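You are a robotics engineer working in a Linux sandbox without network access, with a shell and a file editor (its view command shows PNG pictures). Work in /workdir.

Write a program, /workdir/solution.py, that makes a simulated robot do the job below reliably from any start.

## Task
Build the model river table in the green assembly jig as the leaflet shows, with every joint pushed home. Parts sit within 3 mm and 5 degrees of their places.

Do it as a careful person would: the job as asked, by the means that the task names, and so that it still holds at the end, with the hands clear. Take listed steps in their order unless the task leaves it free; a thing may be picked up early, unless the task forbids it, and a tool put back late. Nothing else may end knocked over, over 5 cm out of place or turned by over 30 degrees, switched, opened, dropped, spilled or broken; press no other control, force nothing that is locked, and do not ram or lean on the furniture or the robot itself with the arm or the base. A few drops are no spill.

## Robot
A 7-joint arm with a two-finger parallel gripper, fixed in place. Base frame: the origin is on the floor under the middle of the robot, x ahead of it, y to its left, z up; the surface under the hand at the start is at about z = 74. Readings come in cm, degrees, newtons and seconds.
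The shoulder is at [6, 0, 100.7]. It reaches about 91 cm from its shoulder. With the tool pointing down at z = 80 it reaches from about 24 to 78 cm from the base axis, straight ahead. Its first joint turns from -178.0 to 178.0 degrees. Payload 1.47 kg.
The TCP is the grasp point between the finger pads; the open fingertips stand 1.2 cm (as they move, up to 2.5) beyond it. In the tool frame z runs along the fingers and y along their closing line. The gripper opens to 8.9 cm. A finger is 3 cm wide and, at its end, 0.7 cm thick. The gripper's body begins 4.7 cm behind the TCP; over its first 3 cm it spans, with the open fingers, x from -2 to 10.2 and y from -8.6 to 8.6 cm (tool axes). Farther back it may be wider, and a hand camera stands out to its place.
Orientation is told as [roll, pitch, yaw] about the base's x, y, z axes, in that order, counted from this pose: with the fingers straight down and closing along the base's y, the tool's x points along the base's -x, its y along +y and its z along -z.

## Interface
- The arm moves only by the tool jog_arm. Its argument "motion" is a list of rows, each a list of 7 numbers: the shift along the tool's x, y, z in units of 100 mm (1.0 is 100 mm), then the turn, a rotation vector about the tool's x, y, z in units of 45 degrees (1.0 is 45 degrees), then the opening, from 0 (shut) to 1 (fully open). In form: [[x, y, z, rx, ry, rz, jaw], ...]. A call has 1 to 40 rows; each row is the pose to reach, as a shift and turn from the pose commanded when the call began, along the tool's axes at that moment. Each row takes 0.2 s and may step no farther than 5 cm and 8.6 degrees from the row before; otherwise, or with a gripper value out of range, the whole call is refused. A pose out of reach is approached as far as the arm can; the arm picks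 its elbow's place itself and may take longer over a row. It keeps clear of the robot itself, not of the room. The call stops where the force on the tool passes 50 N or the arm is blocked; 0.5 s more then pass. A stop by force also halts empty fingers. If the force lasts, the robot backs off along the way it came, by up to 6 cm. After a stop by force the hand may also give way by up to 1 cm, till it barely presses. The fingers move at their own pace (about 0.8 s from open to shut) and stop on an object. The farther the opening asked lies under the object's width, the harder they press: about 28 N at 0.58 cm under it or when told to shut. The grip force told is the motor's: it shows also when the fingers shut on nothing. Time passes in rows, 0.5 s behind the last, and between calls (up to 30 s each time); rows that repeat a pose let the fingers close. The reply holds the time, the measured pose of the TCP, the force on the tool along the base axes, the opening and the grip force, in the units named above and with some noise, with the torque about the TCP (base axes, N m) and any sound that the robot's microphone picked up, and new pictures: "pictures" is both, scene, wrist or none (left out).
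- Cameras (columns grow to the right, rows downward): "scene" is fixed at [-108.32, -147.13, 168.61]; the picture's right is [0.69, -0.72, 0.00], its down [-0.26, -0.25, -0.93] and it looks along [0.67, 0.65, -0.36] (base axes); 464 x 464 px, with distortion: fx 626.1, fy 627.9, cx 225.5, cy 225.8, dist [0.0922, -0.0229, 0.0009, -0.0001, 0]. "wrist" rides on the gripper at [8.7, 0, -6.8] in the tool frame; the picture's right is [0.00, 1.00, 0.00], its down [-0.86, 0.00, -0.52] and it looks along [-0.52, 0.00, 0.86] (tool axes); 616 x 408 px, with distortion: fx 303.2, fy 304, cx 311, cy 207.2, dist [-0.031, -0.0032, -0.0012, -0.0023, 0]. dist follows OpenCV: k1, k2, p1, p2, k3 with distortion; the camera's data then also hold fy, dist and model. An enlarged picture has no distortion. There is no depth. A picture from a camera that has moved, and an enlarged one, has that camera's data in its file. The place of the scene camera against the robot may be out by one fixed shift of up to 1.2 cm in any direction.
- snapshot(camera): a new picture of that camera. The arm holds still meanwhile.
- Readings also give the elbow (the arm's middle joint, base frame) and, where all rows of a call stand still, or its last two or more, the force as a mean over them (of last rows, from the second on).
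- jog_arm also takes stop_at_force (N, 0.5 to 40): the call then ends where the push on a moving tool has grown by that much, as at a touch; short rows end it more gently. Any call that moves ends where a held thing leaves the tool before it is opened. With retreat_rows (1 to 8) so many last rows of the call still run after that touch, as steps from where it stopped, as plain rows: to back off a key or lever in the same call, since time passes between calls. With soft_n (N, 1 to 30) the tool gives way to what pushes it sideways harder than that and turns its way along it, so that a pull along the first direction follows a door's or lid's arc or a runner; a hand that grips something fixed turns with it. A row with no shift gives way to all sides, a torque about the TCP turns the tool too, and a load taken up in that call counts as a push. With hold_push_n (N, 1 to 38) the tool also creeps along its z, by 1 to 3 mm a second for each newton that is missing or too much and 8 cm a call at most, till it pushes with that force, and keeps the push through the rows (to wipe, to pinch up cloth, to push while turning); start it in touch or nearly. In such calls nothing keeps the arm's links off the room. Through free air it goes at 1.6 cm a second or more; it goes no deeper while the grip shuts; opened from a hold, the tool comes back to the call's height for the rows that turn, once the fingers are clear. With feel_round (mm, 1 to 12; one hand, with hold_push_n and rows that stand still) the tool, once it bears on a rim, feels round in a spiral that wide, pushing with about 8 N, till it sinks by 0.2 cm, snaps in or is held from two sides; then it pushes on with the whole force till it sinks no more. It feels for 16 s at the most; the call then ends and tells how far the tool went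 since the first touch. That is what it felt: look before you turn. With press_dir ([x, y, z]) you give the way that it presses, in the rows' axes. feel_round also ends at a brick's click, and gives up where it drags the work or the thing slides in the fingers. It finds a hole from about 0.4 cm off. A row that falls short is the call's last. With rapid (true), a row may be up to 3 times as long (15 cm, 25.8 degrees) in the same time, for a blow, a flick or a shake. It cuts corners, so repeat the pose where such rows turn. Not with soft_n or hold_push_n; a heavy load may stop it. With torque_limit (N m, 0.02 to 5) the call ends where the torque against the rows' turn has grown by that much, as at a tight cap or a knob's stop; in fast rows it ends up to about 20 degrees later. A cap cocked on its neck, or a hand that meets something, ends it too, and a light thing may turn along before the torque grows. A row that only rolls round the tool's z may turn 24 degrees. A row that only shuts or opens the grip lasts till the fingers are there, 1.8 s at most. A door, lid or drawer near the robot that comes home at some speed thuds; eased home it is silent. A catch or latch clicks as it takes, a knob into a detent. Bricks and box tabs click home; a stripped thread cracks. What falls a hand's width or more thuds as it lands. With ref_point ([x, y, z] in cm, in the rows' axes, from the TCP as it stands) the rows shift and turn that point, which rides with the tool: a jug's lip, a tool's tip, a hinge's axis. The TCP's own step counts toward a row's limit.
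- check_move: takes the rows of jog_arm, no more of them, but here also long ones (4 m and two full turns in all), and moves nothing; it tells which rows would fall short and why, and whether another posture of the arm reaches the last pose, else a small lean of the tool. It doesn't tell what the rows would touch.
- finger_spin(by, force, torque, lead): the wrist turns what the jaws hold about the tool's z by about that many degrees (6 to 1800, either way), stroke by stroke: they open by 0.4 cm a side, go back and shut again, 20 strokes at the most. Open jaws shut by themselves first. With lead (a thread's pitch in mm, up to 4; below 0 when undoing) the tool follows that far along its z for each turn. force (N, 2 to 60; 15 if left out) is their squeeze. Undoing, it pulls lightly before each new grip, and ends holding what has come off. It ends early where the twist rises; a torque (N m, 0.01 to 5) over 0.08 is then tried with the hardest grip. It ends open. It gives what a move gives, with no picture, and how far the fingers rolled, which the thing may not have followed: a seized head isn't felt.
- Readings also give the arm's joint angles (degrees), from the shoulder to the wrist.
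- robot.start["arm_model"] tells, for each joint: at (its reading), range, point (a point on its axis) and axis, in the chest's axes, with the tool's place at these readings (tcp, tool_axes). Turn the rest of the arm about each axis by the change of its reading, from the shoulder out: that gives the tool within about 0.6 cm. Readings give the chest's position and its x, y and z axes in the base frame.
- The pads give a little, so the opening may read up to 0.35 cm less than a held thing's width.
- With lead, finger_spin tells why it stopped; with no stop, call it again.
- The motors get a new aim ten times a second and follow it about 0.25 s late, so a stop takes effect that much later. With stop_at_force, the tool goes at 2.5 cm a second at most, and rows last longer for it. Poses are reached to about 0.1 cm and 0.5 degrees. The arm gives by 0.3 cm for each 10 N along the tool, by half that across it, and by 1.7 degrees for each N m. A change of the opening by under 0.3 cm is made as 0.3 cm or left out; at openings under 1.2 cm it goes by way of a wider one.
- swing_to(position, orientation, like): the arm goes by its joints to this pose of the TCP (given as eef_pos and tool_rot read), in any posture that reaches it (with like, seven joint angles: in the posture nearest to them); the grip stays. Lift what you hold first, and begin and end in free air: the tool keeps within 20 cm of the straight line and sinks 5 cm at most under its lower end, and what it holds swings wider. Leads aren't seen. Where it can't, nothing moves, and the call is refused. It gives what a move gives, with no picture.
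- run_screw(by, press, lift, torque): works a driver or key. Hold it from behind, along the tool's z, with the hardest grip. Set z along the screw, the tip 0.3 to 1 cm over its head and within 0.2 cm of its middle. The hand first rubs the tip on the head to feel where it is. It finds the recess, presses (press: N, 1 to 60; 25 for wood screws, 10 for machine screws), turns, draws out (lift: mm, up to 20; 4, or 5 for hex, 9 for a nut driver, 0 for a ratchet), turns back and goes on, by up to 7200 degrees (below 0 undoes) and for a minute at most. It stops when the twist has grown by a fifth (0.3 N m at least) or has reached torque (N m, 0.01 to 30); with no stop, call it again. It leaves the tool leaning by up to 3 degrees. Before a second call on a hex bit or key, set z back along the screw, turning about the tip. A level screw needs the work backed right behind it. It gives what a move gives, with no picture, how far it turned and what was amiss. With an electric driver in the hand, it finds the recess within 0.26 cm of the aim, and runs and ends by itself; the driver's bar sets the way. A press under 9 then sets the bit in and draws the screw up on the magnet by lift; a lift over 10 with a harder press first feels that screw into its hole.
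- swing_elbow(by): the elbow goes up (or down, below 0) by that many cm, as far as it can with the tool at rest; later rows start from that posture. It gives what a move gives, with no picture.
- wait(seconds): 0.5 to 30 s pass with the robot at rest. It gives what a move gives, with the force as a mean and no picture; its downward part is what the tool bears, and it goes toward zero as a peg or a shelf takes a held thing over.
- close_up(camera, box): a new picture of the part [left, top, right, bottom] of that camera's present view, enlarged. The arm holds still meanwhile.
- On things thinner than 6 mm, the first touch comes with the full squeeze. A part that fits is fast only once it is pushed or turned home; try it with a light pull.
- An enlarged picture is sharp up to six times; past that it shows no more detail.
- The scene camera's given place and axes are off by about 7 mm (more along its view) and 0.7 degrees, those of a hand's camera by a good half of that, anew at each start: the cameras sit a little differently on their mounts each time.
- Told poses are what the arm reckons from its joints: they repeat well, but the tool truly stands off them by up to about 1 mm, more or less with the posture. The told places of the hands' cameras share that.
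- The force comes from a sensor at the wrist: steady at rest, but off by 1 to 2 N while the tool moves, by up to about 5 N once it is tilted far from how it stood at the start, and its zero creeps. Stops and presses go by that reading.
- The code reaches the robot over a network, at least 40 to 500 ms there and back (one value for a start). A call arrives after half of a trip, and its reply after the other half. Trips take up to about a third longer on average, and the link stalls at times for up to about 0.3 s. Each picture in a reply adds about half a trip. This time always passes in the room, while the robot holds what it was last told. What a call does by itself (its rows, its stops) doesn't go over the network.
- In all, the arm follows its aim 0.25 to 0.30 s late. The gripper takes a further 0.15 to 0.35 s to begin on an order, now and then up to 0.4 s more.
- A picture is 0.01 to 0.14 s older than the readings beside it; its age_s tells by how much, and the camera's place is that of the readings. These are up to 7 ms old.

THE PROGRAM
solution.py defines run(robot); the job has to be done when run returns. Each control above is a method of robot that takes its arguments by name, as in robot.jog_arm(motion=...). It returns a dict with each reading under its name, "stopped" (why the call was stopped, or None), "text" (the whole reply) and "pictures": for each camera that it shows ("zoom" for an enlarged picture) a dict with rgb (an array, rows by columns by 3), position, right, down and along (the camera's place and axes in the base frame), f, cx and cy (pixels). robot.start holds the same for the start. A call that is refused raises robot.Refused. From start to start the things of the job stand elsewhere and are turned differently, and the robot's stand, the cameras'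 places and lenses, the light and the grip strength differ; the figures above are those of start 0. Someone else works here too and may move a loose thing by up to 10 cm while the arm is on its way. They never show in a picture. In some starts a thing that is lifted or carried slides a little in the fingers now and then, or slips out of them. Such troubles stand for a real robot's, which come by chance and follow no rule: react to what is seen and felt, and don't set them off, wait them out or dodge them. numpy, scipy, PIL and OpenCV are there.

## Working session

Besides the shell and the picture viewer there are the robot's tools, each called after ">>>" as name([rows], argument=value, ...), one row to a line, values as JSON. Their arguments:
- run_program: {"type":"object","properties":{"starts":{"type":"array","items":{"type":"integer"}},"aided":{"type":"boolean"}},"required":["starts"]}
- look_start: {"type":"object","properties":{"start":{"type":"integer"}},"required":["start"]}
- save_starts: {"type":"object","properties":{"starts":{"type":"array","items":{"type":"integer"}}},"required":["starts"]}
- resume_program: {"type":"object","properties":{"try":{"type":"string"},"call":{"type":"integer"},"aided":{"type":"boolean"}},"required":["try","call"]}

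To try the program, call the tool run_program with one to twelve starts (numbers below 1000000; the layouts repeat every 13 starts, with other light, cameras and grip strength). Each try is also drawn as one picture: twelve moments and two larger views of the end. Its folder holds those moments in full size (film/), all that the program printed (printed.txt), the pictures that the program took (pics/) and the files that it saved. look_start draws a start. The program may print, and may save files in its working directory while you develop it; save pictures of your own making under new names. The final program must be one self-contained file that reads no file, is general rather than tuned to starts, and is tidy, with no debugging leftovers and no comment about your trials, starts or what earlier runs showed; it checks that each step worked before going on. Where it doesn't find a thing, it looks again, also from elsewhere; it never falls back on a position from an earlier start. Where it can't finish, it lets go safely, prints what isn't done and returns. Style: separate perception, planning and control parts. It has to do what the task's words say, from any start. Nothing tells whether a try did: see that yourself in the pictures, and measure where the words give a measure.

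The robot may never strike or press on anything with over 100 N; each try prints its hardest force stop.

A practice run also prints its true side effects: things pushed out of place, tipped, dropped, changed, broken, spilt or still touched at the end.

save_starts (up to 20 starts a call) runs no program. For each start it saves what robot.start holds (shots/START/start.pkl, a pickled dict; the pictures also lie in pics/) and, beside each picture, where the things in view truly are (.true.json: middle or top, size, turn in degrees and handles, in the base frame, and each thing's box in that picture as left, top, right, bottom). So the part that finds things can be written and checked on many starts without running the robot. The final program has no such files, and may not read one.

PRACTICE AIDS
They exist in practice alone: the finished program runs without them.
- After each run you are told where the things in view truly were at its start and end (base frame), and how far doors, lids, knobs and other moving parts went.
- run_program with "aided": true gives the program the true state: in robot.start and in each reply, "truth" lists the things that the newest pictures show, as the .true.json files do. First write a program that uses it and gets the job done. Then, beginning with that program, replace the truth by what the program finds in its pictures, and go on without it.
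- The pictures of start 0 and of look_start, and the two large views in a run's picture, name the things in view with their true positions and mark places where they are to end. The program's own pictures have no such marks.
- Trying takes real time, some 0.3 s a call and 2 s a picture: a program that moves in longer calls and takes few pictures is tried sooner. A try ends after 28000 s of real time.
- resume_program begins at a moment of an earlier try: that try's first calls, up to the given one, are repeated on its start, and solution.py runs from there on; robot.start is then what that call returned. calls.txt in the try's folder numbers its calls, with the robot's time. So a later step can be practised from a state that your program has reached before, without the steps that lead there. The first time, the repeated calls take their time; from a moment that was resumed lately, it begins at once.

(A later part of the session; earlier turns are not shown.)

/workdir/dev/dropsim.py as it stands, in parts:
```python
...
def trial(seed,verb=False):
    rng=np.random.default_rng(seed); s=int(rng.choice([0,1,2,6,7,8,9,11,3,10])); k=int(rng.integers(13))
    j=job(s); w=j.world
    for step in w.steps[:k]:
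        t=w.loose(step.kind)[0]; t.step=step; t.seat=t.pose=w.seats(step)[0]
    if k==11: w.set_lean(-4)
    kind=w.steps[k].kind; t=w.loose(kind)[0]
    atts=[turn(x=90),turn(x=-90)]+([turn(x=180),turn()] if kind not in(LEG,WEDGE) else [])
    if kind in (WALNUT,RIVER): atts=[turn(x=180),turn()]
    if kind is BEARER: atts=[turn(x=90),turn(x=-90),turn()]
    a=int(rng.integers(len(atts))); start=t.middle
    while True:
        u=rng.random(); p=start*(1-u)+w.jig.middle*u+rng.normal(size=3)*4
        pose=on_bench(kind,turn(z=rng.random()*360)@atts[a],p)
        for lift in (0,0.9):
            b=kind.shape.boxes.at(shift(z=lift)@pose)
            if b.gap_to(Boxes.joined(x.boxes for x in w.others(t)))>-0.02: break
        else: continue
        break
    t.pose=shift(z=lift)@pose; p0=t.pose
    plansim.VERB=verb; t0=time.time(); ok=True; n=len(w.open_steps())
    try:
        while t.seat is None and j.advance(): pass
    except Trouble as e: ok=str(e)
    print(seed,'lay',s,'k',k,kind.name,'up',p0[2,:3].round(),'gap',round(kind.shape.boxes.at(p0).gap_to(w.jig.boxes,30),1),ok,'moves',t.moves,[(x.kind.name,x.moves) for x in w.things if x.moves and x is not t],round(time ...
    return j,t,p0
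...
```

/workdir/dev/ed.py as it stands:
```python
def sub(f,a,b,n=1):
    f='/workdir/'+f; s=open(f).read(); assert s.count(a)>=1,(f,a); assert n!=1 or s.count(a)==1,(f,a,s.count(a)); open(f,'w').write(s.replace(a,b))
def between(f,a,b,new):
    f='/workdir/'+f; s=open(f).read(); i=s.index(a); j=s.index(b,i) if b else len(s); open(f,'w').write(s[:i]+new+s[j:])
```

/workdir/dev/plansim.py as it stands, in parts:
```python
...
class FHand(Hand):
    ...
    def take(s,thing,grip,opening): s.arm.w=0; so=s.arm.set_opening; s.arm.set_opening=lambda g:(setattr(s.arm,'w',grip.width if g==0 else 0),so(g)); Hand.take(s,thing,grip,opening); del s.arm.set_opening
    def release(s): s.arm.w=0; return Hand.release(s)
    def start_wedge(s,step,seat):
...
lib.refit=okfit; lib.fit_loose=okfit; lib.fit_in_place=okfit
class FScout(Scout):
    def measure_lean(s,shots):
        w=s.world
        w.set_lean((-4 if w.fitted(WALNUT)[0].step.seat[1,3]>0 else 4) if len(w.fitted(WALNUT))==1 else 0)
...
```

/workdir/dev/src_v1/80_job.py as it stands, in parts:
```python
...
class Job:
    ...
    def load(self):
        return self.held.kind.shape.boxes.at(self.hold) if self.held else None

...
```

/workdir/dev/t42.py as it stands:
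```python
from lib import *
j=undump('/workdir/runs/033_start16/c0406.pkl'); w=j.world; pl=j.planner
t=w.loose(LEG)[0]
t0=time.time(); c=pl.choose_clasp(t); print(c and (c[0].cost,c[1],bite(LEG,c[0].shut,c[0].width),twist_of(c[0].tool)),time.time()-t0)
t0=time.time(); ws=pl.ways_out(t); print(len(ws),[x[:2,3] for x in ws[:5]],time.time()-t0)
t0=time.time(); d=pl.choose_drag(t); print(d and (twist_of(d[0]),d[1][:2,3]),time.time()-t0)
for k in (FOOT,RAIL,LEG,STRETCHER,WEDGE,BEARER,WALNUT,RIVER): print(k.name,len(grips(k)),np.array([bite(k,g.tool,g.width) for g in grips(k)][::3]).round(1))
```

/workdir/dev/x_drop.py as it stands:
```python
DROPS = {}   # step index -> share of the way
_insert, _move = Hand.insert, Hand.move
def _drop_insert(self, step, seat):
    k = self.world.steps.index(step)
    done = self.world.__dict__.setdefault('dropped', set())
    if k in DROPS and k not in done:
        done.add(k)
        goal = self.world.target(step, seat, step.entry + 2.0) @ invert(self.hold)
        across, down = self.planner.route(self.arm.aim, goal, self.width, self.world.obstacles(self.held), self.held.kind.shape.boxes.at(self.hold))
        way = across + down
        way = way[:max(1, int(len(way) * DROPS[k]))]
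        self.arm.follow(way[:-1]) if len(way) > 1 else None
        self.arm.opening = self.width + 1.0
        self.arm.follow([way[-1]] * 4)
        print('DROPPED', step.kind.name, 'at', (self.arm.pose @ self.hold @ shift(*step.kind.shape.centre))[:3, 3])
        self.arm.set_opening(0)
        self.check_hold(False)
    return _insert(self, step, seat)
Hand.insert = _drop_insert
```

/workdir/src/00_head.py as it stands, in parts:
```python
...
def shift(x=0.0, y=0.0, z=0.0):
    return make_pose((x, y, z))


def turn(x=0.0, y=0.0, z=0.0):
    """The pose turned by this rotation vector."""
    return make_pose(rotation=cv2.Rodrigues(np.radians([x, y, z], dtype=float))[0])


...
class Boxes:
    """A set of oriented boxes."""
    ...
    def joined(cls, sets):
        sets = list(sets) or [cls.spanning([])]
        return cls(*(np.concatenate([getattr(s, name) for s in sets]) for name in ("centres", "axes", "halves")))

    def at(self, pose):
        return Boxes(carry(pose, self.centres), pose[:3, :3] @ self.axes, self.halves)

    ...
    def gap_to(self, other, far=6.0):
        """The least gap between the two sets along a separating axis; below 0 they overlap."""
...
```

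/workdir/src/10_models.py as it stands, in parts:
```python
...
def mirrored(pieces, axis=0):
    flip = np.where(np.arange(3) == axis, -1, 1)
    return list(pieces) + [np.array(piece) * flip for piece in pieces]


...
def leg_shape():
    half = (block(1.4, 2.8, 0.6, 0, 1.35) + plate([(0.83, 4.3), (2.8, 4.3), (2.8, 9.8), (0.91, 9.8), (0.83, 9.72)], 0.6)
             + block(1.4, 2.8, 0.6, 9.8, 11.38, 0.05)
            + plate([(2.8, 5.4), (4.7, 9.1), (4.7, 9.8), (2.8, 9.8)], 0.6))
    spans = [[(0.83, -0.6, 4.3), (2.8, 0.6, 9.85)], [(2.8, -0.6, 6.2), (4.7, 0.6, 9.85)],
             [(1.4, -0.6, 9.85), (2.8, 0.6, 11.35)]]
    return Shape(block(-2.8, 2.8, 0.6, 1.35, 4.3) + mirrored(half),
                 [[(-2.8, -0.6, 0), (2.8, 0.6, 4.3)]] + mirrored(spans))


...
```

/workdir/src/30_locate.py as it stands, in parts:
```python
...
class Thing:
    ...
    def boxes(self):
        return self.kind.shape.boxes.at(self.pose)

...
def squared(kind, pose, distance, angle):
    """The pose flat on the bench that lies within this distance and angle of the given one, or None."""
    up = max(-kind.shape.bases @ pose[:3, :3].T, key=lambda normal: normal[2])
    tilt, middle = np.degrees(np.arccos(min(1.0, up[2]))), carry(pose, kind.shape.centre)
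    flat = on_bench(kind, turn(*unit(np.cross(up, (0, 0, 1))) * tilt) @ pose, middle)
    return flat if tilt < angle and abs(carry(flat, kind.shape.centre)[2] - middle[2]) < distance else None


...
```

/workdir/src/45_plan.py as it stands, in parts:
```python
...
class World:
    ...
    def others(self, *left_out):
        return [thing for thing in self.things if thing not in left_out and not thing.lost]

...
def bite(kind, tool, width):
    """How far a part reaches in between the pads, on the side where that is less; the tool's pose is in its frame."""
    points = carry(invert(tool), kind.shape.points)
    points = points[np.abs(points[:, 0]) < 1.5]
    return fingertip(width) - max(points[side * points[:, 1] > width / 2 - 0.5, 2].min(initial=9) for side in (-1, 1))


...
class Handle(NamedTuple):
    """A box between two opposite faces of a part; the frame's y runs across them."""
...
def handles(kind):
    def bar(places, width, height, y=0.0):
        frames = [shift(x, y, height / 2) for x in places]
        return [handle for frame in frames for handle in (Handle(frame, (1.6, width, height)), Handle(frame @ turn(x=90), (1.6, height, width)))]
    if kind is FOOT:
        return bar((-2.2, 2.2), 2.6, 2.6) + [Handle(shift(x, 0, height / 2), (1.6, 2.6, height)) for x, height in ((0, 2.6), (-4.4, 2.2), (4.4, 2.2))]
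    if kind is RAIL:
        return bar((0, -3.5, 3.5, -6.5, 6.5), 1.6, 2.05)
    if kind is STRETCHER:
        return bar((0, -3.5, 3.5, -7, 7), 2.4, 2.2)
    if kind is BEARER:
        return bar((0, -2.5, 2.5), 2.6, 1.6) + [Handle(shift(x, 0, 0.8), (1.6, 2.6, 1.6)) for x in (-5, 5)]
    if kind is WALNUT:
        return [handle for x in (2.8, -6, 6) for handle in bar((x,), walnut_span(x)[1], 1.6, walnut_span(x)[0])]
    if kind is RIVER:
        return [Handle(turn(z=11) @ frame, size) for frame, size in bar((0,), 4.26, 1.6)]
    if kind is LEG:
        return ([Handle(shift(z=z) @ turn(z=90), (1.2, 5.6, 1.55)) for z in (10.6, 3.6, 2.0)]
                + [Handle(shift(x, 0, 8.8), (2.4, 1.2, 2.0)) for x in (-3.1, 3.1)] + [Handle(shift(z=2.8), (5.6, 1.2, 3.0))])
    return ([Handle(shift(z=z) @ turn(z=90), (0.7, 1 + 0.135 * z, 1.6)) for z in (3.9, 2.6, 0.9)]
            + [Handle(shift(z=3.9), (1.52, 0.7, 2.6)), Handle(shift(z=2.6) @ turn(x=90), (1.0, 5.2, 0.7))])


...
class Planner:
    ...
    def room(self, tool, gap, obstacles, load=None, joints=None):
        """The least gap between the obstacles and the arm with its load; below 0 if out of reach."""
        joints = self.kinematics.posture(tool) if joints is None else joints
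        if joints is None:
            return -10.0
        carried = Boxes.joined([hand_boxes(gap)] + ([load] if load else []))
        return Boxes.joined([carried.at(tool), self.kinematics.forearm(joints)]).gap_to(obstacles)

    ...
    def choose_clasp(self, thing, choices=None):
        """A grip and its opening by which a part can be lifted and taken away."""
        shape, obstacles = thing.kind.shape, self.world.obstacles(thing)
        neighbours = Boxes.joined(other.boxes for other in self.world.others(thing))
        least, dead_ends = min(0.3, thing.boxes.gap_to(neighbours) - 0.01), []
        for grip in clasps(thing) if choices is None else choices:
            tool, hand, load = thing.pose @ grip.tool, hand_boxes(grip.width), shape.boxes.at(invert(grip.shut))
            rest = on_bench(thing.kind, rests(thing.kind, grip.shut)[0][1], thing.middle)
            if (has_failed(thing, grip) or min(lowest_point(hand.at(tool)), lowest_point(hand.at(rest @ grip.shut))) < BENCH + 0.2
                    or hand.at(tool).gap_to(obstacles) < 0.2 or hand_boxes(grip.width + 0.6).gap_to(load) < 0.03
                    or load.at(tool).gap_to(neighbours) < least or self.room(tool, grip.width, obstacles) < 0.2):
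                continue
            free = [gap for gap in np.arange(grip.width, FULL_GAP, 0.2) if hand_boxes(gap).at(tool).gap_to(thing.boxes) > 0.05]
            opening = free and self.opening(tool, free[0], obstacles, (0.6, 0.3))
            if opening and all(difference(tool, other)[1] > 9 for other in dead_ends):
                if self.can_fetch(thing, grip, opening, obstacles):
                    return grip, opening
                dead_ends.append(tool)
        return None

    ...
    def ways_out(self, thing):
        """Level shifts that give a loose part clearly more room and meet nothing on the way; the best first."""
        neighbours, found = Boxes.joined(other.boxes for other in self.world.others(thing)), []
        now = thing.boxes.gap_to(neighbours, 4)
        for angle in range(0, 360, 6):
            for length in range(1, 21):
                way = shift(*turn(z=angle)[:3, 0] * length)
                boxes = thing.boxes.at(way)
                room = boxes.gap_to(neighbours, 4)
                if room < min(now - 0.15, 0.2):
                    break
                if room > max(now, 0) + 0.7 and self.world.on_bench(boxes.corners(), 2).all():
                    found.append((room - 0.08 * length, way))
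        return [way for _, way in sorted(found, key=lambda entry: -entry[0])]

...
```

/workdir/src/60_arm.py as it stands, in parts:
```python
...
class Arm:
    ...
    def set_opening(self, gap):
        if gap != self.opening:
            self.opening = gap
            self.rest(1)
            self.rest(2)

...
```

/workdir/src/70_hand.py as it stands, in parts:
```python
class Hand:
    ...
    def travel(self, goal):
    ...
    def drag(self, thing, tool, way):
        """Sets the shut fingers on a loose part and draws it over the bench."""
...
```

View /workdir/dev/a.png

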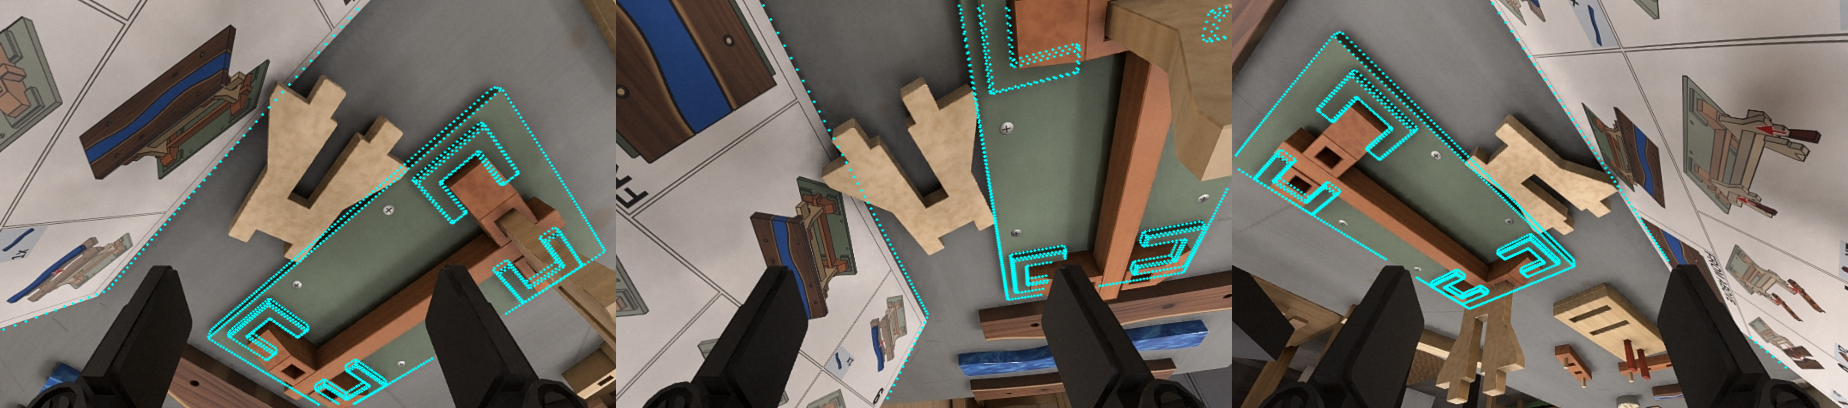

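```bash
cd /workdir/dev && python3 - <<'E'
from ed import *
P='src/45_plan.py'
sub('src/10_models.py','''             [(1.4, -0.6, 9.85), (2.8, 0.6, 11.35)]]''','''             [(1.4, -0.6, 9.85), (2.8, 0.6, 11.35)], [(1.4, -0.6, 0), (2.8, 0.6, 1.35)]]''')
sub('src/10_models.py','''[[(-2.8, -0.6, 0), (2.8, 0.6, 4.3)]] + mirrored(spans))''','''[[(-2.8, -0.6, 1.35), (2.8, 0.6, 4.3)]] + mirrored(spans))''')
sub(P,'''for z in (10.6, 3.6, 2.0)]
''','''for z in (10.6, 3.6, 2.0)]
                + [Handle(shift(x, 0, z) @ turn(z=90), (1.2, 1.4, 1.55)) for x in (-2.1, 2.1) for z in (10.6, 11.5, -0.3)]
''')
sub(P,'''                    or load.at(tool).gap_to(neighbours) < least or self.room(tool, grip.width, obstacles) < 0.2):''','''                    or load.at(tool).gap_to(neighbours) < least or bite(thing.kind, grip.shut, grip.width) < 0.35
                    or self.room(tool, grip.width, obstacles) < 0.2):''')
sub(P,'for length in range(1, 21):','for length in range(1, 31):')
sub('dev/plansim.py','''class FScout(Scout):
''','''class FScout(Scout):
    def search(s,thing): thing.lost=False
''')
sub('dev/plansim.py','''    def release(s)''','''    def drag(s,thing,tool,way):
        s.arm.set_opening(0); s.travel(shift(z=1.5)@tool); s.arm.aim=shift(z=3)@way@tool; thing.pose=way@thing.pose
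        f=squared(thing.kind,thing.pose,2,30)
        if f is not None and thing.kind.shape.boxes.at(f).gap_to(Boxes.joined(x.boxes for x in s.world.others(thing)))>0: thing.pose=f
        s.drags=getattr(s,'drags',0)+1
    def release(s)''')
sub('dev/dropsim.py',"'moves',t.moves,","'moves',t.moves,'drags',getattr(j.hand,'drags',0),")
E
python3 t42.py | head -3; (timeout 550 python3 dropsim.py 0 40 > /tmp/d1.txt 2>&1 &) ; timeout 550 python3 dropsim.py 40 80 > /tmp/d2.txt 2>&1;  sleep 5; cat /tmp/d1.txt /tmp/d2.txt
```

```text
(np.float64(7.336666666666669), np.float64(3.0), np.float64(0.4276277663284733), array([   2.379,   -2.129,   12.687, -102.202,  111.244,   50.789])) 1.3382384777069092
0 [] 0.031673431396484375
None 0.4249696731567383
0 lay 3 k 8 bearer up [ 0. -1.  0.] gap 23.7 True moves 2 drags 0 [('walnut half', 1)] 21
1 lay 7 k 6 wedge up [ 0. -1.  0.] gap 4.8 True moves 1 drags 0 [] 8
2 lay 3 k 3 leg up [0. 1. 0.] gap -0.0 True moves 1 drags 0 [('walnut half', 1)] 13
3 lay 3 k 1 foot up [0. 1. 0.] gap 5.1 True moves 2 drags 0 [('walnut half', 1)] 11
4 lay 11 k 12 river up [0. 0. 1.] gap 8.3 True moves 0 drags 0 [] 1
5 lay 9 k 10 walnut half up [ 0.  0. -1.] gap 0.0 True moves 2 drags 0 [] 15
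6 lay 7 k 6 wedge up [ 0. -1.  0.] gap 0.3 True moves 2 drags 0 [] 11
7 lay 10 k 8 bearer up [0. 0. 1.] gap 30 True moves 1 drags 0 [] 4
8 lay 11 k 4 leg up [0. 1. 0.] gap -0.0 True moves 2 drags 0 [] 20
9 lay 7 k 11 walnut half up [0. 0. 1.] gap -0.0 True moves 1 drags 0 [] 11
10 lay 11 k 12 river up [ 0.  0. -1.] gap 4.9 True moves 2 drags 0 [] 14
11 lay 1 k 1 foot up [0. 0. 1.] gap 1.0 True moves 0 drags 0 [] 2
12 lay 9 k 3 leg up [ 0. -1.  0.] gap 2.4 True moves 1 drags 0 [] 6
13 lay 3 k 11 walnut half up [0. 0. 1.] gap 0.0 True moves 0 drags 0 [] 1
14 lay 1 k 10 walnut half up [0. 0. 1.] gap 0.0 True moves 0 drags 0 [] 1
15 lay 10 k 9 bearer up [0. 0. 1.] gap 7.1 True moves 0 drags 0 [] 1
16 lay 8 k 7 wedge up [ 0. -1.  0.] gap 19.5 True moves 4 drags 2 [] 14
17 lay 11 k 10 walnut half up [ 0.  0. -1.] gap 0.4 True moves 2 drags 0 [] 15
18 lay 3 k 5 stretcher up [0. 1. 0.] gap 0.0 True moves 2 drags 0 [('walnut half', 1)] 14
19 lay 8 k 5 stretcher up [ 0. -1.  0.] gap 5.2 True moves 2 drags 0 [] 12
20 lay 3 k 3 leg up [0. 1. 0.] gap 4.3 True moves 2 drags 0 [('walnut half', 1)] 20
21 lay 6 k 10 walnut half up [ 0.  0. -1.] gap 21.0 True moves 2 drags 0 [] 10
22 lay 11 k 4 leg up [ 0. -1.  0.] gap -0.0 True moves 1 drags 0 [] 6
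23 lay 0 k 9 bearer up [ 0. -1.  0.] gap 21.3 True moves 2 drags 0 [] 8
24 lay 6 k 4 leg up [ 0. -1.  0.] gap 6.6 True moves 1 drags 0 [] 6
25 lay 8 k 2 foot rail up [0. 0. 1.] gap 0.0 True moves 0 drags 0 [] 1
26 lay 3 k 6 wedge up [ 0. -1.  0.] gap 15.2 True moves 4 drags 2 [('walnut half', 1)] 19
27 lay 0 k 9 bearer up [0. 1. 0.] gap 21.4 True moves 2 drags 0 [] 8
28 lay 9 k 11 walnut half up [ 0.  0. -1.] gap 0.0 True moves 2 drags 0 [] 36
29 lay 10 k 0 foot up [ 0.  0. -1.] gap 0.0 True moves 2 drags 0 [] 9
30 lay 1 k 3 leg up [ 0. -1.  0.] gap -0.0 True moves 2 drags 0 [] 19
31 lay 8 k 11 walnut half up [ 0.  0. -1.] gap -0.0 True moves 2 drags 0 [] 17
32 lay 3 k 2 foot rail up [0. 0. 1.] gap 0.0 True moves 0 drags 0 [('walnut half', 1)] 4
33 lay 3 k 5 stretcher up [ 0. -1.  0.] gap 6.0 True moves 2 drags 0 [('walnut half', 1)] 14
34 lay 0 k 0 foot up [0. 1. 0.] gap 0.0 True moves 2 drags 0 [] 11
35 lay 1 k 4 leg up [ 0. -1.  0.] gap -0.0 True moves 1 drags 0 [] 7
36 lay 6 k 2 foot rail up [ 0. -1.  0.] gap 0.0 True moves 2 drags 0 [] 14
37 lay 1 k 9 bearer up [ 0. -1.  0.] gap 1.9 True moves 2 drags 0 [] 11
38 lay 2 k 6 wedge up [0. 1. 0.] gap -0.0 True moves 2 drags 0 [] 17
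39 lay 10 k 6 wedge up [0. 1. 0.] gap 15.0 True moves 2 drags 1 [] 10
40 lay 8 k 9 bearer up [0. 1. 0.] gap 5.2 True moves 2 drags 0 [] 16
41 lay 9 k 12 river up [0. 0. 1.] gap 4.7 True moves 1 drags 0 [] 14
42 lay 0 k 10 walnut half up [0. 0. 1.] gap 1.9 True moves 0 drags 0 [] 2
43 lay 8 k 8 bearer up [ 0. -1.  0.] gap 26.0 True moves 2 drags 0 [] 13
44 lay 9 k 1 foot up [0. 0. 1.] gap 0.0 True moves 0 drags 0 [] 1
45 lay 10 k 7 wedge up [ 0. -1.  0.] gap -0.0 the hand can't get at the wedge moves 0 drags 0 [] 30
46 lay 8 k 11 walnut half up [ 0.  0. -1.] gap 6.7 True moves 2 drags 0 [] 9
47 lay 0 k 9 bearer up [ 0. -1.  0.] gap 11.4 True moves 2 drags 0 [] 9
48 lay 1 k 5 stretcher up [ 0. -1.  0.] gap 1.0 True moves 2 drags 0 [] 17
49 lay 0 k 4 leg up [ 0. -1.  0.] gap -0.0 True moves 1 drags 0 [] 7
50 lay 11 k 10 walnut half up [0. 0. 1.] gap 0.0 True moves 0 drags 0 [] 1
51 lay 6 k 12 river up [0. 0. 1.] gap 0.0 True moves 1 drags 0 [] 23
52 lay 10 k 8 bearer up [0. 1. 0.] gap 18.2 True moves 2 drags 0 [] 9
53 lay 11 k 0 foot up [ 0.  0. -1.] gap 0.0 True moves 2 drags 0 [] 11
54 lay 6 k 2 foot rail up [ 0. -1.  0.] gap 0.0 True moves 2 drags 0 [] 9
55 lay 10 k 10 walnut half up [0. 0. 1.] gap 0.0 True moves 1 drags 0 [] 44
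   UNREACHABLE [  45.085   14.942   76.981 -166.748   -5.32   -64.009]
   UNREACHABLE [  45.085   14.942   76.981 -166.748   -5.32   -64.009]
   UNREACHABLE [  45.085   14.942   76.981 -166.748   -5.32   -64.009]
56 lay 6 k 9 bearer up [ 0. -1.  0.] gap 8.7 True moves 2 drags 0 [] 8
57 lay 0 k 8 bearer up [0. 0. 1.] gap 0.5 True moves 0 drags 0 [] 1
58 lay 8 k 4 leg up [ 0. -1.  0.] gap 1.4 True moves 1 drags 0 [] 6
59 lay 11 k 7 wedge up [ 0. -1.  0.] gap -0.0 True moves 2 drags 0 [] 12
60 lay 1 k 4 leg up [0. 1. 0.] gap -0.0 True moves 1 drags 0 [] 7
61 lay 7 k 4 leg up [ 0. -1.  0.] gap -0.0 True moves 2 drags 0 [] 19
62 lay 7 k 7 wedge up [ 0. -1.  0.] gap 1.1 True moves 2 drags 0 [] 10
63 lay 7 k 7 wedge up [ 0. -1.  0.] gap 2.8 True moves 1 drags 0 [] 4
64 lay 8 k 12 river up [0. 0. 1.] gap 4.0 True moves 1 drags 0 [] 3
65 lay 1 k 0 foot up [ 0.  0. -1.] gap 0.0 True moves 2 drags 0 [] 12
66 lay 10 k 12 river up [ 0.  0. -1.] gap -0.0 True moves 2 drags 0 [] 17
67 lay 11 k 5 stretcher up [ 0.  0. -1.] gap 0.0 True moves 2 drags 0 [] 11
68 lay 7 k 6 wedge up [ 0. -1.  0.] gap -0.0 the hand can't get at the wedge moves 0 drags 0 [] 38
69 lay 0 k 7 wedge up [ 0. -1.  0.] gap 0.4 True moves 1 drags 0 [] 4
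70 lay 9 k 4 leg up [0. 1. 0.] gap -0.0 True moves 1 drags 0 [] 6
71 lay 10 k 3 leg up [0. 1. 0.] gap -0.0 True moves 1 drags 0 [] 11
72 lay 10 k 10 walnut half up [0. 0. 1.] gap 0.9 True moves 0 drags 0 [] 3
73 lay 3 k 6 wedge up [ 0. -1.  0.] gap -0.0 the hand can't get at the wedge moves 0 drags 0 [('walnut half', 1)] 38
74 lay 1 k 11 walnut half up [ 0.  0. -1.] gap 22.5 True moves 2 drags 0 [] 8
75 lay 9 k 2 foot rail up [0. 1. 0.] gap -0.0 True moves 2 drags 0 [] 11
76 lay 8 k 10 walnut half up [ 0.  0. -1.] gap 1.2 True moves 2 drags 0 [] 14
77 lay 0 k 10 walnut half up [0. 0. 1.] gap 0.0 True moves 0 drags 0 [] 4
78 lay 11 k 5 stretcher up [0. 1. 0.] gap 0.4 True moves 2 drags 0 [] 10
79 lay 1 k 11 walnut half up [0. 0. 1.] gap 27.1 True moves 0 drags 0 [] 1
```

```bash
cd /workdir && ls && wc -l src/*.py && cat dev/mk.sh dev/mkd.sh dev/build.sh && ls runs | tail -8
```

```text
dev
pics
runs
shots
solution.py
src
start0
   155 src/00_head.py
   239 src/10_models.py
    22 src/15_kinds.py
   198 src/20_vision.py
   146 src/25_detect.py
   243 src/30_locate.py
    62 src/40_kinematics.py
   620 src/45_plan.py
    82 src/60_arm.py
    47 src/65_eye.py
   242 src/70_hand.py
   211 src/75_scout.py
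   131 src/80_job.py
     8 src/90_run.py
  2406 total
#!/bin/bash
# mk.sh [checkpoint]
cd /workdir; dev/build.sh dev/x_state.py dev/x_dev.py
[ -n "$1" ] && sed -i "s#^RESUME = None#RESUME = '/workdir/runs/$1.pkl'#" solution.py
grep -n '^RESUME' solution.py
#!/bin/bash
# mkd.sh DROPS [checkpoint]
cd /workdir; dev/build.sh dev/x_state.py dev/x_dev.py dev/x_drop.py
sed -i "s/^DROPS = {}/DROPS = {$1}/; s/Job.SETBACKS = 4/Job.SETBACKS = 5/" solution.py
[ -n "$2" ] && sed -i "s#^RESUME = None#RESUME = '/workdir/runs/$2.pkl'#" solution.py
grep -n '^RESUME\|^DROPS' solution.py
#!/bin/bash
cd /workdir; cat src/[0-9]*.py $@ > solution.py; python3 -c "import ast;ast.parse(open('solution.py').read())"; wc -l solution.py
028_start7
029_start12
029_start4
030_start17
030_start23
033_start16
033_start18
033_start19
```

```bash
cd /workdir && cat src/00_head.py src/10_models.py src/15_kinds.py
```

```text
"""Builds the model river table in the green jig, in the order of the leaflet.

Lengths are in cm, angles in degrees, forces in N; a pose is a 4 x 4 matrix.
Parts: geometry, models, perception, planning, control, and the job itself.
"""
import collections
import copy
import itertools
from dataclasses import dataclass
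from typing import NamedTuple

import cv2
import numpy as np
from scipy import ndimage
from scipy.interpolate import CubicSpline
from scipy.optimize import least_squares
from scipy.spatial import ConvexHull
from scipy.spatial.transform import Rotation


class Trouble(Exception):
    """A step did not work out."""


# ======================================================================================
# Geometry
# ======================================================================================

def make_pose(position=(0, 0, 0), rotation=None):
    pose = np.eye(4)
    pose[:3, 3] = position
    if rotation is not None:
        pose[:3, :3] = rotation
    return pose


def shift(x=0.0, y=0.0, z=0.0):
    return make_pose((x, y, z))


def turn(x=0.0, y=0.0, z=0.0):
    """The pose turned by this rotation vector."""
    return make_pose(rotation=cv2.Rodrigues(np.radians([x, y, z], dtype=float))[0])


def invert(pose):
    return np.linalg.inv(pose)


def carry(pose, points):
    return np.asarray(points, float) @ pose[:3, :3].T + pose[:3, 3]


def rotation_vector(pose):
    return Rotation.from_matrix(pose[:3, :3]).as_rotvec(degrees=True)


def twist_of(pose):
    """Shift and rotation vector of a pose, as six numbers."""
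    return np.r_[pose[:3, 3], rotation_vector(pose)]


def pose_of(twist):
    return shift(*twist[:3]) @ turn(*twist[3:])


def difference(first, second):
    """Distance and angle between two poses."""
    twist = twist_of(invert(first) @ second)
    return np.linalg.norm(twist[:3]), np.linalg.norm(twist[3:])


def between(first, second, step, angle_step=7.5):
    """Evenly spaced poses after the first, up to the second."""
    twist = twist_of(invert(first) @ second)
    count = int(max(1, np.ceil(np.linalg.norm(twist[:3]) / step - 1e-6), np.ceil(np.linalg.norm(twist[3:]) / angle_step)))
    return [first @ pose_of(twist * k / count) for k in range(1, count + 1)]


def heading(vector):
    return np.degrees(np.arctan2(vector[1], vector[0]))


def wrap(angle):
    return (angle + 180.0) % 360.0 - 180.0


def unit(vectors):
    return vectors / (np.linalg.norm(vectors, axis=-1, keepdims=True) + 1e-12)


def box_corners(low, high):
    return np.array(list(itertools.product(*zip(low, high))), float)


class Boxes:
    """A set of oriented boxes."""

    def __init__(self, centres, axes, halves):
        self.centres = np.reshape(centres, (-1, 3))
        self.axes = np.reshape(axes, (-1, 3, 3))
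        self.halves = np.reshape(halves, (-1, 3))

    @classmethod
    def spanning(cls, spans):
        """Upright boxes, each given by two opposite corners."""
        spans = np.reshape(np.array(spans, float), (-1, 2, 3))
        return cls(spans.mean(1), np.tile(np.eye(3), (len(spans), 1, 1)), np.abs(spans[:, 1] - spans[:, 0]) / 2)

    @classmethod
    def joined(cls, sets):
        sets = list(sets) or [cls.spanning([])]
        return cls(*(np.concatenate([getattr(s, name) for s in sets]) for name in ("centres", "axes", "halves")))

    def at(self, pose):
        return Boxes(carry(pose, self.centres), pose[:3, :3] @ self.axes, self.halves)

    def grown(self, margin):
        return Boxes(self.centres, self.axes, self.halves + margin)

    def corners(self):
        signs = box_corners((-1, -1, -1), (1, 1, 1))
        return (self.centres[:, None] + np.einsum("nij,nkj->nki", self.axes, signs * self.halves[:, None])).reshape(-1, 3)

    def gap_to(self, other, far=6.0):
        """The least gap between the two sets along a separating axis; below 0 they overlap."""
        apart = other.centres[None] - self.centres[:, None]
        radii = np.linalg.norm(self.halves, axis=1)[:, None] + np.linalg.norm(other.halves, axis=1)
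        i, j = np.nonzero(np.linalg.norm(apart, axis=2) - radii < far)
        if not len(i):
            return far
        a, b = self.axes[i].transpose(0, 2, 1), other.axes[j].transpose(0, 2, 1)
        crossed = np.cross(a[:, :, None], b[:, None]).reshape(-1, 9, 3)
        axes = np.concatenate([a, b, unit(crossed)], axis=1)
        reach = (np.abs(axes @ self.axes[i]) @ self.halves[i][:, :, None]
                 + np.abs(axes @ other.axes[j]) @ other.halves[j][:, :, None])
        gaps = (np.abs(axes @ apart[i, j][:, :, None]) - reach)[..., 0]
        gaps[:, 6:][np.linalg.norm(crossed, axis=2) < 1e-3] = -np.inf
        return min(far, gaps.max(1).min())

    def first_hit(self, eye, rays):
        """After how many of its lengths each ray from the eye meets a box."""
        hit = np.full(len(rays), np.inf)
        for centre, axes, half in zip(self.centres, self.axes, self.halves):
            start, ray = (eye - centre) @ axes, rays @ axes + 1e-9
            first, second = (-half - start) / ray, (half - start) / ray
            enter, leave = np.minimum(first, second).max(1), np.maximum(first, second).min(1)
            hit = np.where((enter < leave) & (enter > 0), np.minimum(hit, enter), hit)
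        return hit

    def hide(self, eye, points):
        """Which of the points lie behind or in a box, seen from the eye."""
        return self.first_hit(eye, points - eye) < 1


# ======================================================================================
# Models: the parts, the jig and the hand. A part's x runs along it, z up from its foot.
# ======================================================================================

class Shape:
    """A solid made of convex pieces, with sample points on its sharp edges."""

    def __init__(self, pieces, spans, circles=(), spacing=0.2):
        hulls = [ConvexHull(piece) for piece in pieces]
        self.pieces = [hull.points[hull.vertices] for hull in hulls]
        self.planes = [np.unique(hull.equations.round(7), axis=0) for hull in hulls]
        self.boxes = spans if isinstance(spans, Boxes) else Boxes.spanning(spans)
        self.vertices = np.concatenate(self.pieces)
        self.centre = (self.vertices.min(0) + self.vertices.max(0)) / 2
        self.size = np.ptp(self.vertices, axis=0)
        self.spacing = spacing
        self.bases = self._stable_faces()
        points, tangents = self._sharp(*self._sample_edges(hulls))
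        for centre, radius in circles:
            angles = np.linspace(0, 2 * np.pi, 24, endpoint=False)
            spokes = np.c_[np.cos(angles), np.sin(angles), 0 * angles]
            points = np.r_[points, centre + radius * spokes]
            tangents = np.r_[tangents, np.cross([0, 0, 1], spokes)]
        self.points, self.tangents = points, tangents

    def _stable_faces(self):
        """The outward normals of the faces on which the solid can rest."""
        planes = np.unique(ConvexHull(self.vertices).equations.round(6), axis=0)
        normals, offsets, middle = planes[:, :3], planes[:, 3], self.filling(1000, np.random.default_rng(0)).mean(0)
        under = middle - normals * (normals @ middle + offsets)[:, None]
        return normals[(under @ normals.T + offsets < 1e-3).all(1)]

    def _sample_edges(self, hulls):
        points, tangents = [], []
        for hull in hulls:
            for face, neighbours in enumerate(hull.neighbors):
                for corner, other in enumerate(neighbours):
                    if other < face or hull.equations[face, :3] @ hull.equations[other, :3] > 0.95:
                        continue
                    start, end = hull.points[np.delete(hull.simplices[face], corner)]
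                    count = int(round(np.linalg.norm(end - start) / self.spacing))
                    for k in range(count):
                        points.append(start + (end - start) * (k + 0.5) / count)
                        tangents.append(unit(end - start))
        return np.array(points), np.array(tangents)

    def _sharp(self, points, tangents):
        """Leaves out the seams between pieces, where the solid fills half or all of a small ring."""
        first = unit(np.cross(tangents, [0.31, 0.53, 0.79]))
        second = np.cross(tangents, first)
        angles = np.linspace(0, 2 * np.pi, 72, endpoint=False)[:, None]
        ring = points[:, None] + 0.01 * (np.cos(angles) * first[:, None] + np.sin(angles) * second[:, None])
        inside = np.zeros(ring.shape[:2], bool)
        for piece, planes in zip(self.pieces, self.planes):
            near = ((points > piece.min(0) - 0.02) & (points < piece.max(0) + 0.02)).all(1)
            inside[near] |= (ring[near] @ planes[:, :3].T + planes[:, 3] < 1e-6).all(2)
        filled = inside.mean(1)
        keep = (np.abs(filled - 0.5) > 0.05) & (filled < 0.95)
        _, distinct = np.unique(points[keep].round(3), axis=0, return_index=True)
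        return points[keep][distinct], tangents[keep][distinct]

    def filling(self, count, random):
        """Points spread through the solid."""
        points = self.centre + self.size * random.uniform(-0.5, 0.5, (8 * count, 3))
        return points[np.any([(points @ planes[:, :3].T + planes[:, 3] < 0).all(1) for planes in self.planes], axis=0)][:count]

    def hide(self, eye, points):
        """Which of the points the solid hides from the eye; both in the shape's own frame."""
        hidden = np.zeros(len(points), bool)
        rays = eye - points
        least = 0.012 / np.linalg.norm(rays, axis=1)
        for planes in self.planes:
            rate = rays @ planes[:, :3].T + 1e-12
            when = -(points @ planes[:, :3].T + planes[:, 3] + 1e-3) / rate
            enter = np.where(rate < 0, when, 0.0).max(1)
            leave = np.where(rate > 0, when, 1.0).min(1)
            hidden |= leave - np.maximum(enter, 0.0) > least
        return hidden


def strip(left, right, low, high, left_top=None, right_top=None, chamfer=0.0):
    """Convex pieces between two lines in plan; the top lines, if given, make a chamfer."""
    levels = [(left, low), (right, low), (left, high - chamfer), (right, high - chamfer),
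              (left if left_top is None else left_top, high), (right if right_top is None else right_top, high)]
    return [np.array([[*line[k], z] for line, z in levels for k in (i, i + 1)]) for i in range(len(left) - 1)]


def rectangle(x0, x1, half, inset=0.0):
    x0, x1, half = x0 + inset, x1 - inset, half - inset
    return [(x0, -half), (x1, -half), (x1, half), (x0, half), (x0, -half)]


def block(x0, x1, half, low, high, chamfer=0.0):
    levels = ((0.0, low), (0.0, high - chamfer), (chamfer, high))
    return [np.array([[x, y, z] for inset, z in levels for x, y in rectangle(x0, x1, half, inset)])]


def frame(outer, hole, low, high, chamfer=0.0, open_end=False):
    """A block with a rectangular hole; an open end, towards -x, is left without a chamfer."""
    top = rectangle(outer[0] - chamfer * open_end, *outer[1:], chamfer)
    return strip(rectangle(*outer), rectangle(*hole), low, high, top, rectangle(*hole, -chamfer), chamfer)


def plate(profile, half):
    return [np.array([[x, y, z] for x, z in profile for y in (-half, half)])]


def peg(x, radius, low, high):
    angles = np.linspace(0, 2 * np.pi, 24, endpoint=False)
    return [np.array([[x + radius * np.cos(a), radius * np.sin(a), z] for a in angles for z in (low, high)])]


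def mirrored(pieces, axis=0):
    flip = np.where(np.arange(3) == axis, -1, 1)
    return list(pieces) + [np.array(piece) * flip for piece in pieces]


TRESTLE = 9.5                   # from the jig's middle to each foot, leg and bearer
MORTISE = (1.37, 2.83, 0.63)
DOWEL = 5.2
JIG_PLATE = 0.9
JIG_SCREWS = np.array([[x, y, 0.05] for x in (-4.5, 4.5) for y in (-6.6, 6.6)])
RIVER_BANK = CubicSpline(np.arange(-15, 15.1, 1.5),
                         [2.74, 2.70, 2.40, 1.93, 1.47, 1.12, 0.99, 1.11, 1.43, 1.82, 2.17,
                          2.40, 2.49, 2.46, 2.39, 2.30, 2.19, 2.07, 1.91, 1.68, 1.40])
BANK_STEPS = np.linspace(-15, 15, 41)
BANK_SPANS = np.linspace(-15, 15, 21)


def foot_shape():
    half = (plate([(3.6, 1.2), (6, 1.2), (6, 1.6), (3.6, 2.54)], 1.3)
            + frame((0.83, 3.6, 1.3), MORTISE, 1.2, 2.6, 0.06))
    return Shape(block(-6, 6, 1.3, 0, 1.2) + mirrored(half),
                 [[(-6, -1.3, 0), (6, 1.3, 1.6)], [(-4.8, -1.3, 1.6), (4.8, 1.3, 2.6)]])


def rail_shape():
    pieces = block(-12, 12, 0.8, 0.7, 2.05, 0.04) + block(-8.15, 8.15, 0.8, 0, 0.7)
    return Shape(pieces + mirrored(block(10.85, 12, 0.8, 0, 0.7)), [[(-12, -0.8, 0), (12, 0.8, 2.05)]])


def leg_shape():
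    half = (block(1.4, 2.8, 0.6, 0, 1.35) + plate([(0.83, 4.3), (2.8, 4.3), (2.8, 9.8), (0.91, 9.8), (0.83, 9.72)], 0.6)
             + block(1.4, 2.8, 0.6, 9.8, 11.38, 0.05)
            + plate([(2.8, 5.4), (4.7, 9.1), (4.7, 9.8), (2.8, 9.8)], 0.6))
    spans = [[(0.83, -0.6, 4.3), (2.8, 0.6, 9.85)], [(2.8, -0.6, 6.2), (4.7, 0.6, 9.85)],
             [(1.4, -0.6, 9.85), (2.8, 0.6, 11.35)], [(1.4, -0.6, 0), (2.8, 0.6, 1.35)]]
    return Shape(block(-2.8, 2.8, 0.6, 1.35, 4.3) + mirrored(half),
                 [[(-2.8, -0.6, 1.35), (2.8, 0.6, 4.3)]] + mirrored(spans))


def stretcher_shape():
    end = frame((8.87, 13.5, 0.8), (10.05, 11.53, 0.39), 0, 2.2)
    return Shape(block(-8.87, 8.87, 1.2, 0, 2.2) + mirrored(end),
                 [[(-8.87, -1.2, 0), (8.87, 1.2, 2.2)], [(-13.5, -0.8, 0), (13.5, 0.8, 2.2)]])


def wedge_shape():
    return Shape(plate([(-0.5, 0), (0.5, 0), (0.85, 5.2), (-0.85, 5.2)], 0.35),
                 [[(-0.85, -0.35, 0), (0.85, 0.35, 5.2)]], spacing=0.1)


def bearer_shape():
    half = frame((0, 6.8, 1.3), MORTISE, 0, 1.6, 0.06, open_end=True) + peg(DOWEL, 0.39, 1.6, 3.1)
    rims = [((x, 0, z), radius) for x in (-DOWEL, DOWEL) for z, radius in ((3.1, 0.4), (3.2, 0.3))]
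    pegs = mirrored([[(DOWEL - 0.4, -0.4, 1.6), (DOWEL + 0.4, 0.4, 3.2)]])
    return Shape(mirrored(half), [[(-6.8, -1.3, 0), (6.8, 1.3, 1.6)]] + pegs, rims)


def bank_spans(lower, upper):
    return [[(a, min(lower(a), lower(b)), 0), (b, max(upper(a), upper(b)), 1.6)]
            for a, b in zip(BANK_SPANS, BANK_SPANS[1:])]


def walnut_shape():
    """Its origin lies midway between its two holes."""
    def live_edge(x):
        return RIVER_BANK(x) + 0.05 - DOWEL
    straight, live = np.c_[BANK_STEPS, np.full(len(BANK_STEPS), 2.2)], np.c_[BANK_STEPS, live_edge(BANK_STEPS)]
    pieces = strip(straight, live, 0, 1.6, None, live + [0, 0.12], 0.12)
    holes = [((x, 0, 1.6), 0.44) for x in (-TRESTLE, TRESTLE)]
    return Shape(pieces, bank_spans(live_edge, lambda x: 2.2), holes, spacing=0.25)


def river_shape():
    pieces = strip(np.c_[BANK_STEPS, RIVER_BANK(BANK_STEPS)], np.c_[BANK_STEPS, -RIVER_BANK(-BANK_STEPS)], 0, 1.6)
    return Shape(pieces, bank_spans(lambda x: -RIVER_BANK(-x), RIVER_BANK), spacing=0.25)


def jig_shape():
    """Its origin lies in the middle of the plate's top."""
    def wall(half, start, end):
        return [(TRESTLE - half, start), (TRESTLE - half, end), (TRESTLE + half, end), (TRESTLE + half, start)]
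    pocket = strip(wall(2.55, 3, 7.25), wall(1.35, 3, 6.05), 0, 0.6, wall(2.43, 3.12, 7.13), wall(1.47, 3.12, 6.17), 0.12)
    walls = mirrored(mirrored([[(TRESTLE - 2.55, 3, 0), (TRESTLE + 2.55, 7.25, 0.6)]]), 1)
    return Shape(block(-14, 14, 8, -JIG_PLATE, 0) + mirrored(mirrored(pocket), 1),
                 [[(-14, -8, -JIG_PLATE), (14, 8, 0)]] + walls, spacing=0.3)


def holder_shape():
    return Shape(block(-10, 10, 4, 0, 2), [[(-10, -4, 0), (10, 4, 2)]], spacing=0.3)


def leaflet_shape():
    """Its origin lies in the middle of its lower edge; it leans back towards +y."""
    board = np.array([[x, y + back, z] for x in (-21, 21) for y, z in ((0, 0), (13.4, 26.5)) for back in (0, 0.3)])
    slab = Boxes.spanning([[(-21, 0, 0), (21, 6, 29.7)]]).at(turn(x=-26.8))
    return Shape([board], Boxes.joined([slab, Boxes.spanning([[(-21, 11, 0), (21, 19.3, 21)]])]), spacing=0.6)


FULL_GAP = 8.89
FINGERS_DOWN = make_pose(rotation=np.diag([-1.0, 1.0, -1.0]))
CAMERA_MOUNT = make_pose((8.649, 0, -6.762), Rotation.from_euler("xyz", [-31.137, 0, 90], degrees=True).as_matrix())


def fingertip(gap):
    """How far the fingertips stand beyond the TCP at this opening."""
    return np.sqrt(5.5 ** 2 - (gap / 2 - 0.895) ** 2) - 3.004


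def finger_boxes(gap):
    pad, tip = gap / 2, fingertip(gap)
    return Boxes.spanning(mirrored([[(-1.55, pad, tip - 3.9), (1.55, pad + 0.7, tip)],
                                    [(-0.85, pad, tip - 3.9), (0.85, pad + 1.35, tip - 0.75)],
                                    [(-1.5, pad, -6), (1.5, pad + 2.0, tip - 3.9)],
                                    [(-0.9, pad, -6), (0.9, pad + 3.0, tip - 4.6)],
                                    [(-0.9, pad, -9), (0.9, min(pad + 5.3, 8.9), tip - 5.3)]], 1))


PALM = Boxes.spanning([[(-2.3, -5.2, -8), (3.3, 5.2, -4.7)], [(-4, -5.2, -16), (4, 5.2, -8)],
                       [(-5.9, -1.8, -12.4), (-3, 1.8, -8.1)], [(-4.2, -4.2, -30), (4.2, 4.2, -16)],
                       [(-1.1, -5.8, -18.4), (1.1, 5.8, -16.2)]])
CAMERA_BODY = Boxes.spanning([[(7.6, -1.8, -10.3), (11.2, 1.8, -6.3)], [(3.5, -1.2, -13.2), (8.8, 1.2, -8.8)]])


def hand_boxes(gap):
    return Boxes.joined([finger_boxes(gap), PALM.grown(0.2), CAMERA_BODY.grown(0.3)])


@dataclass(frozen=True, eq=False)
class Kind:
    name: str
    shape: Shape
    material: str
    symmetric: bool = True      # the same after half a turn about its z


FOOT = Kind("foot", foot_shape(), "cherry")
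RAIL = Kind("foot rail", rail_shape(), "cherry")
LEG = Kind("leg", leg_shape(), "maple")
STRETCHER = Kind("stretcher", stretcher_shape(), "maple")
WEDGE = Kind("wedge", wedge_shape(), "padauk")
BEARER = Kind("bearer", bearer_shape(), "cherry")
WALNUT = Kind("walnut half", walnut_shape(), "walnut", symmetric=False)
RIVER = Kind("river", river_shape(), "resin")
JIG = Kind("jig", jig_shape(), "green")
HOLDER = Kind("slotted block", holder_shape(), "oak")
LEAFLET = Kind("leaflet", leaflet_shape(), "paper", symmetric=False)
BENCH = 74.0
```

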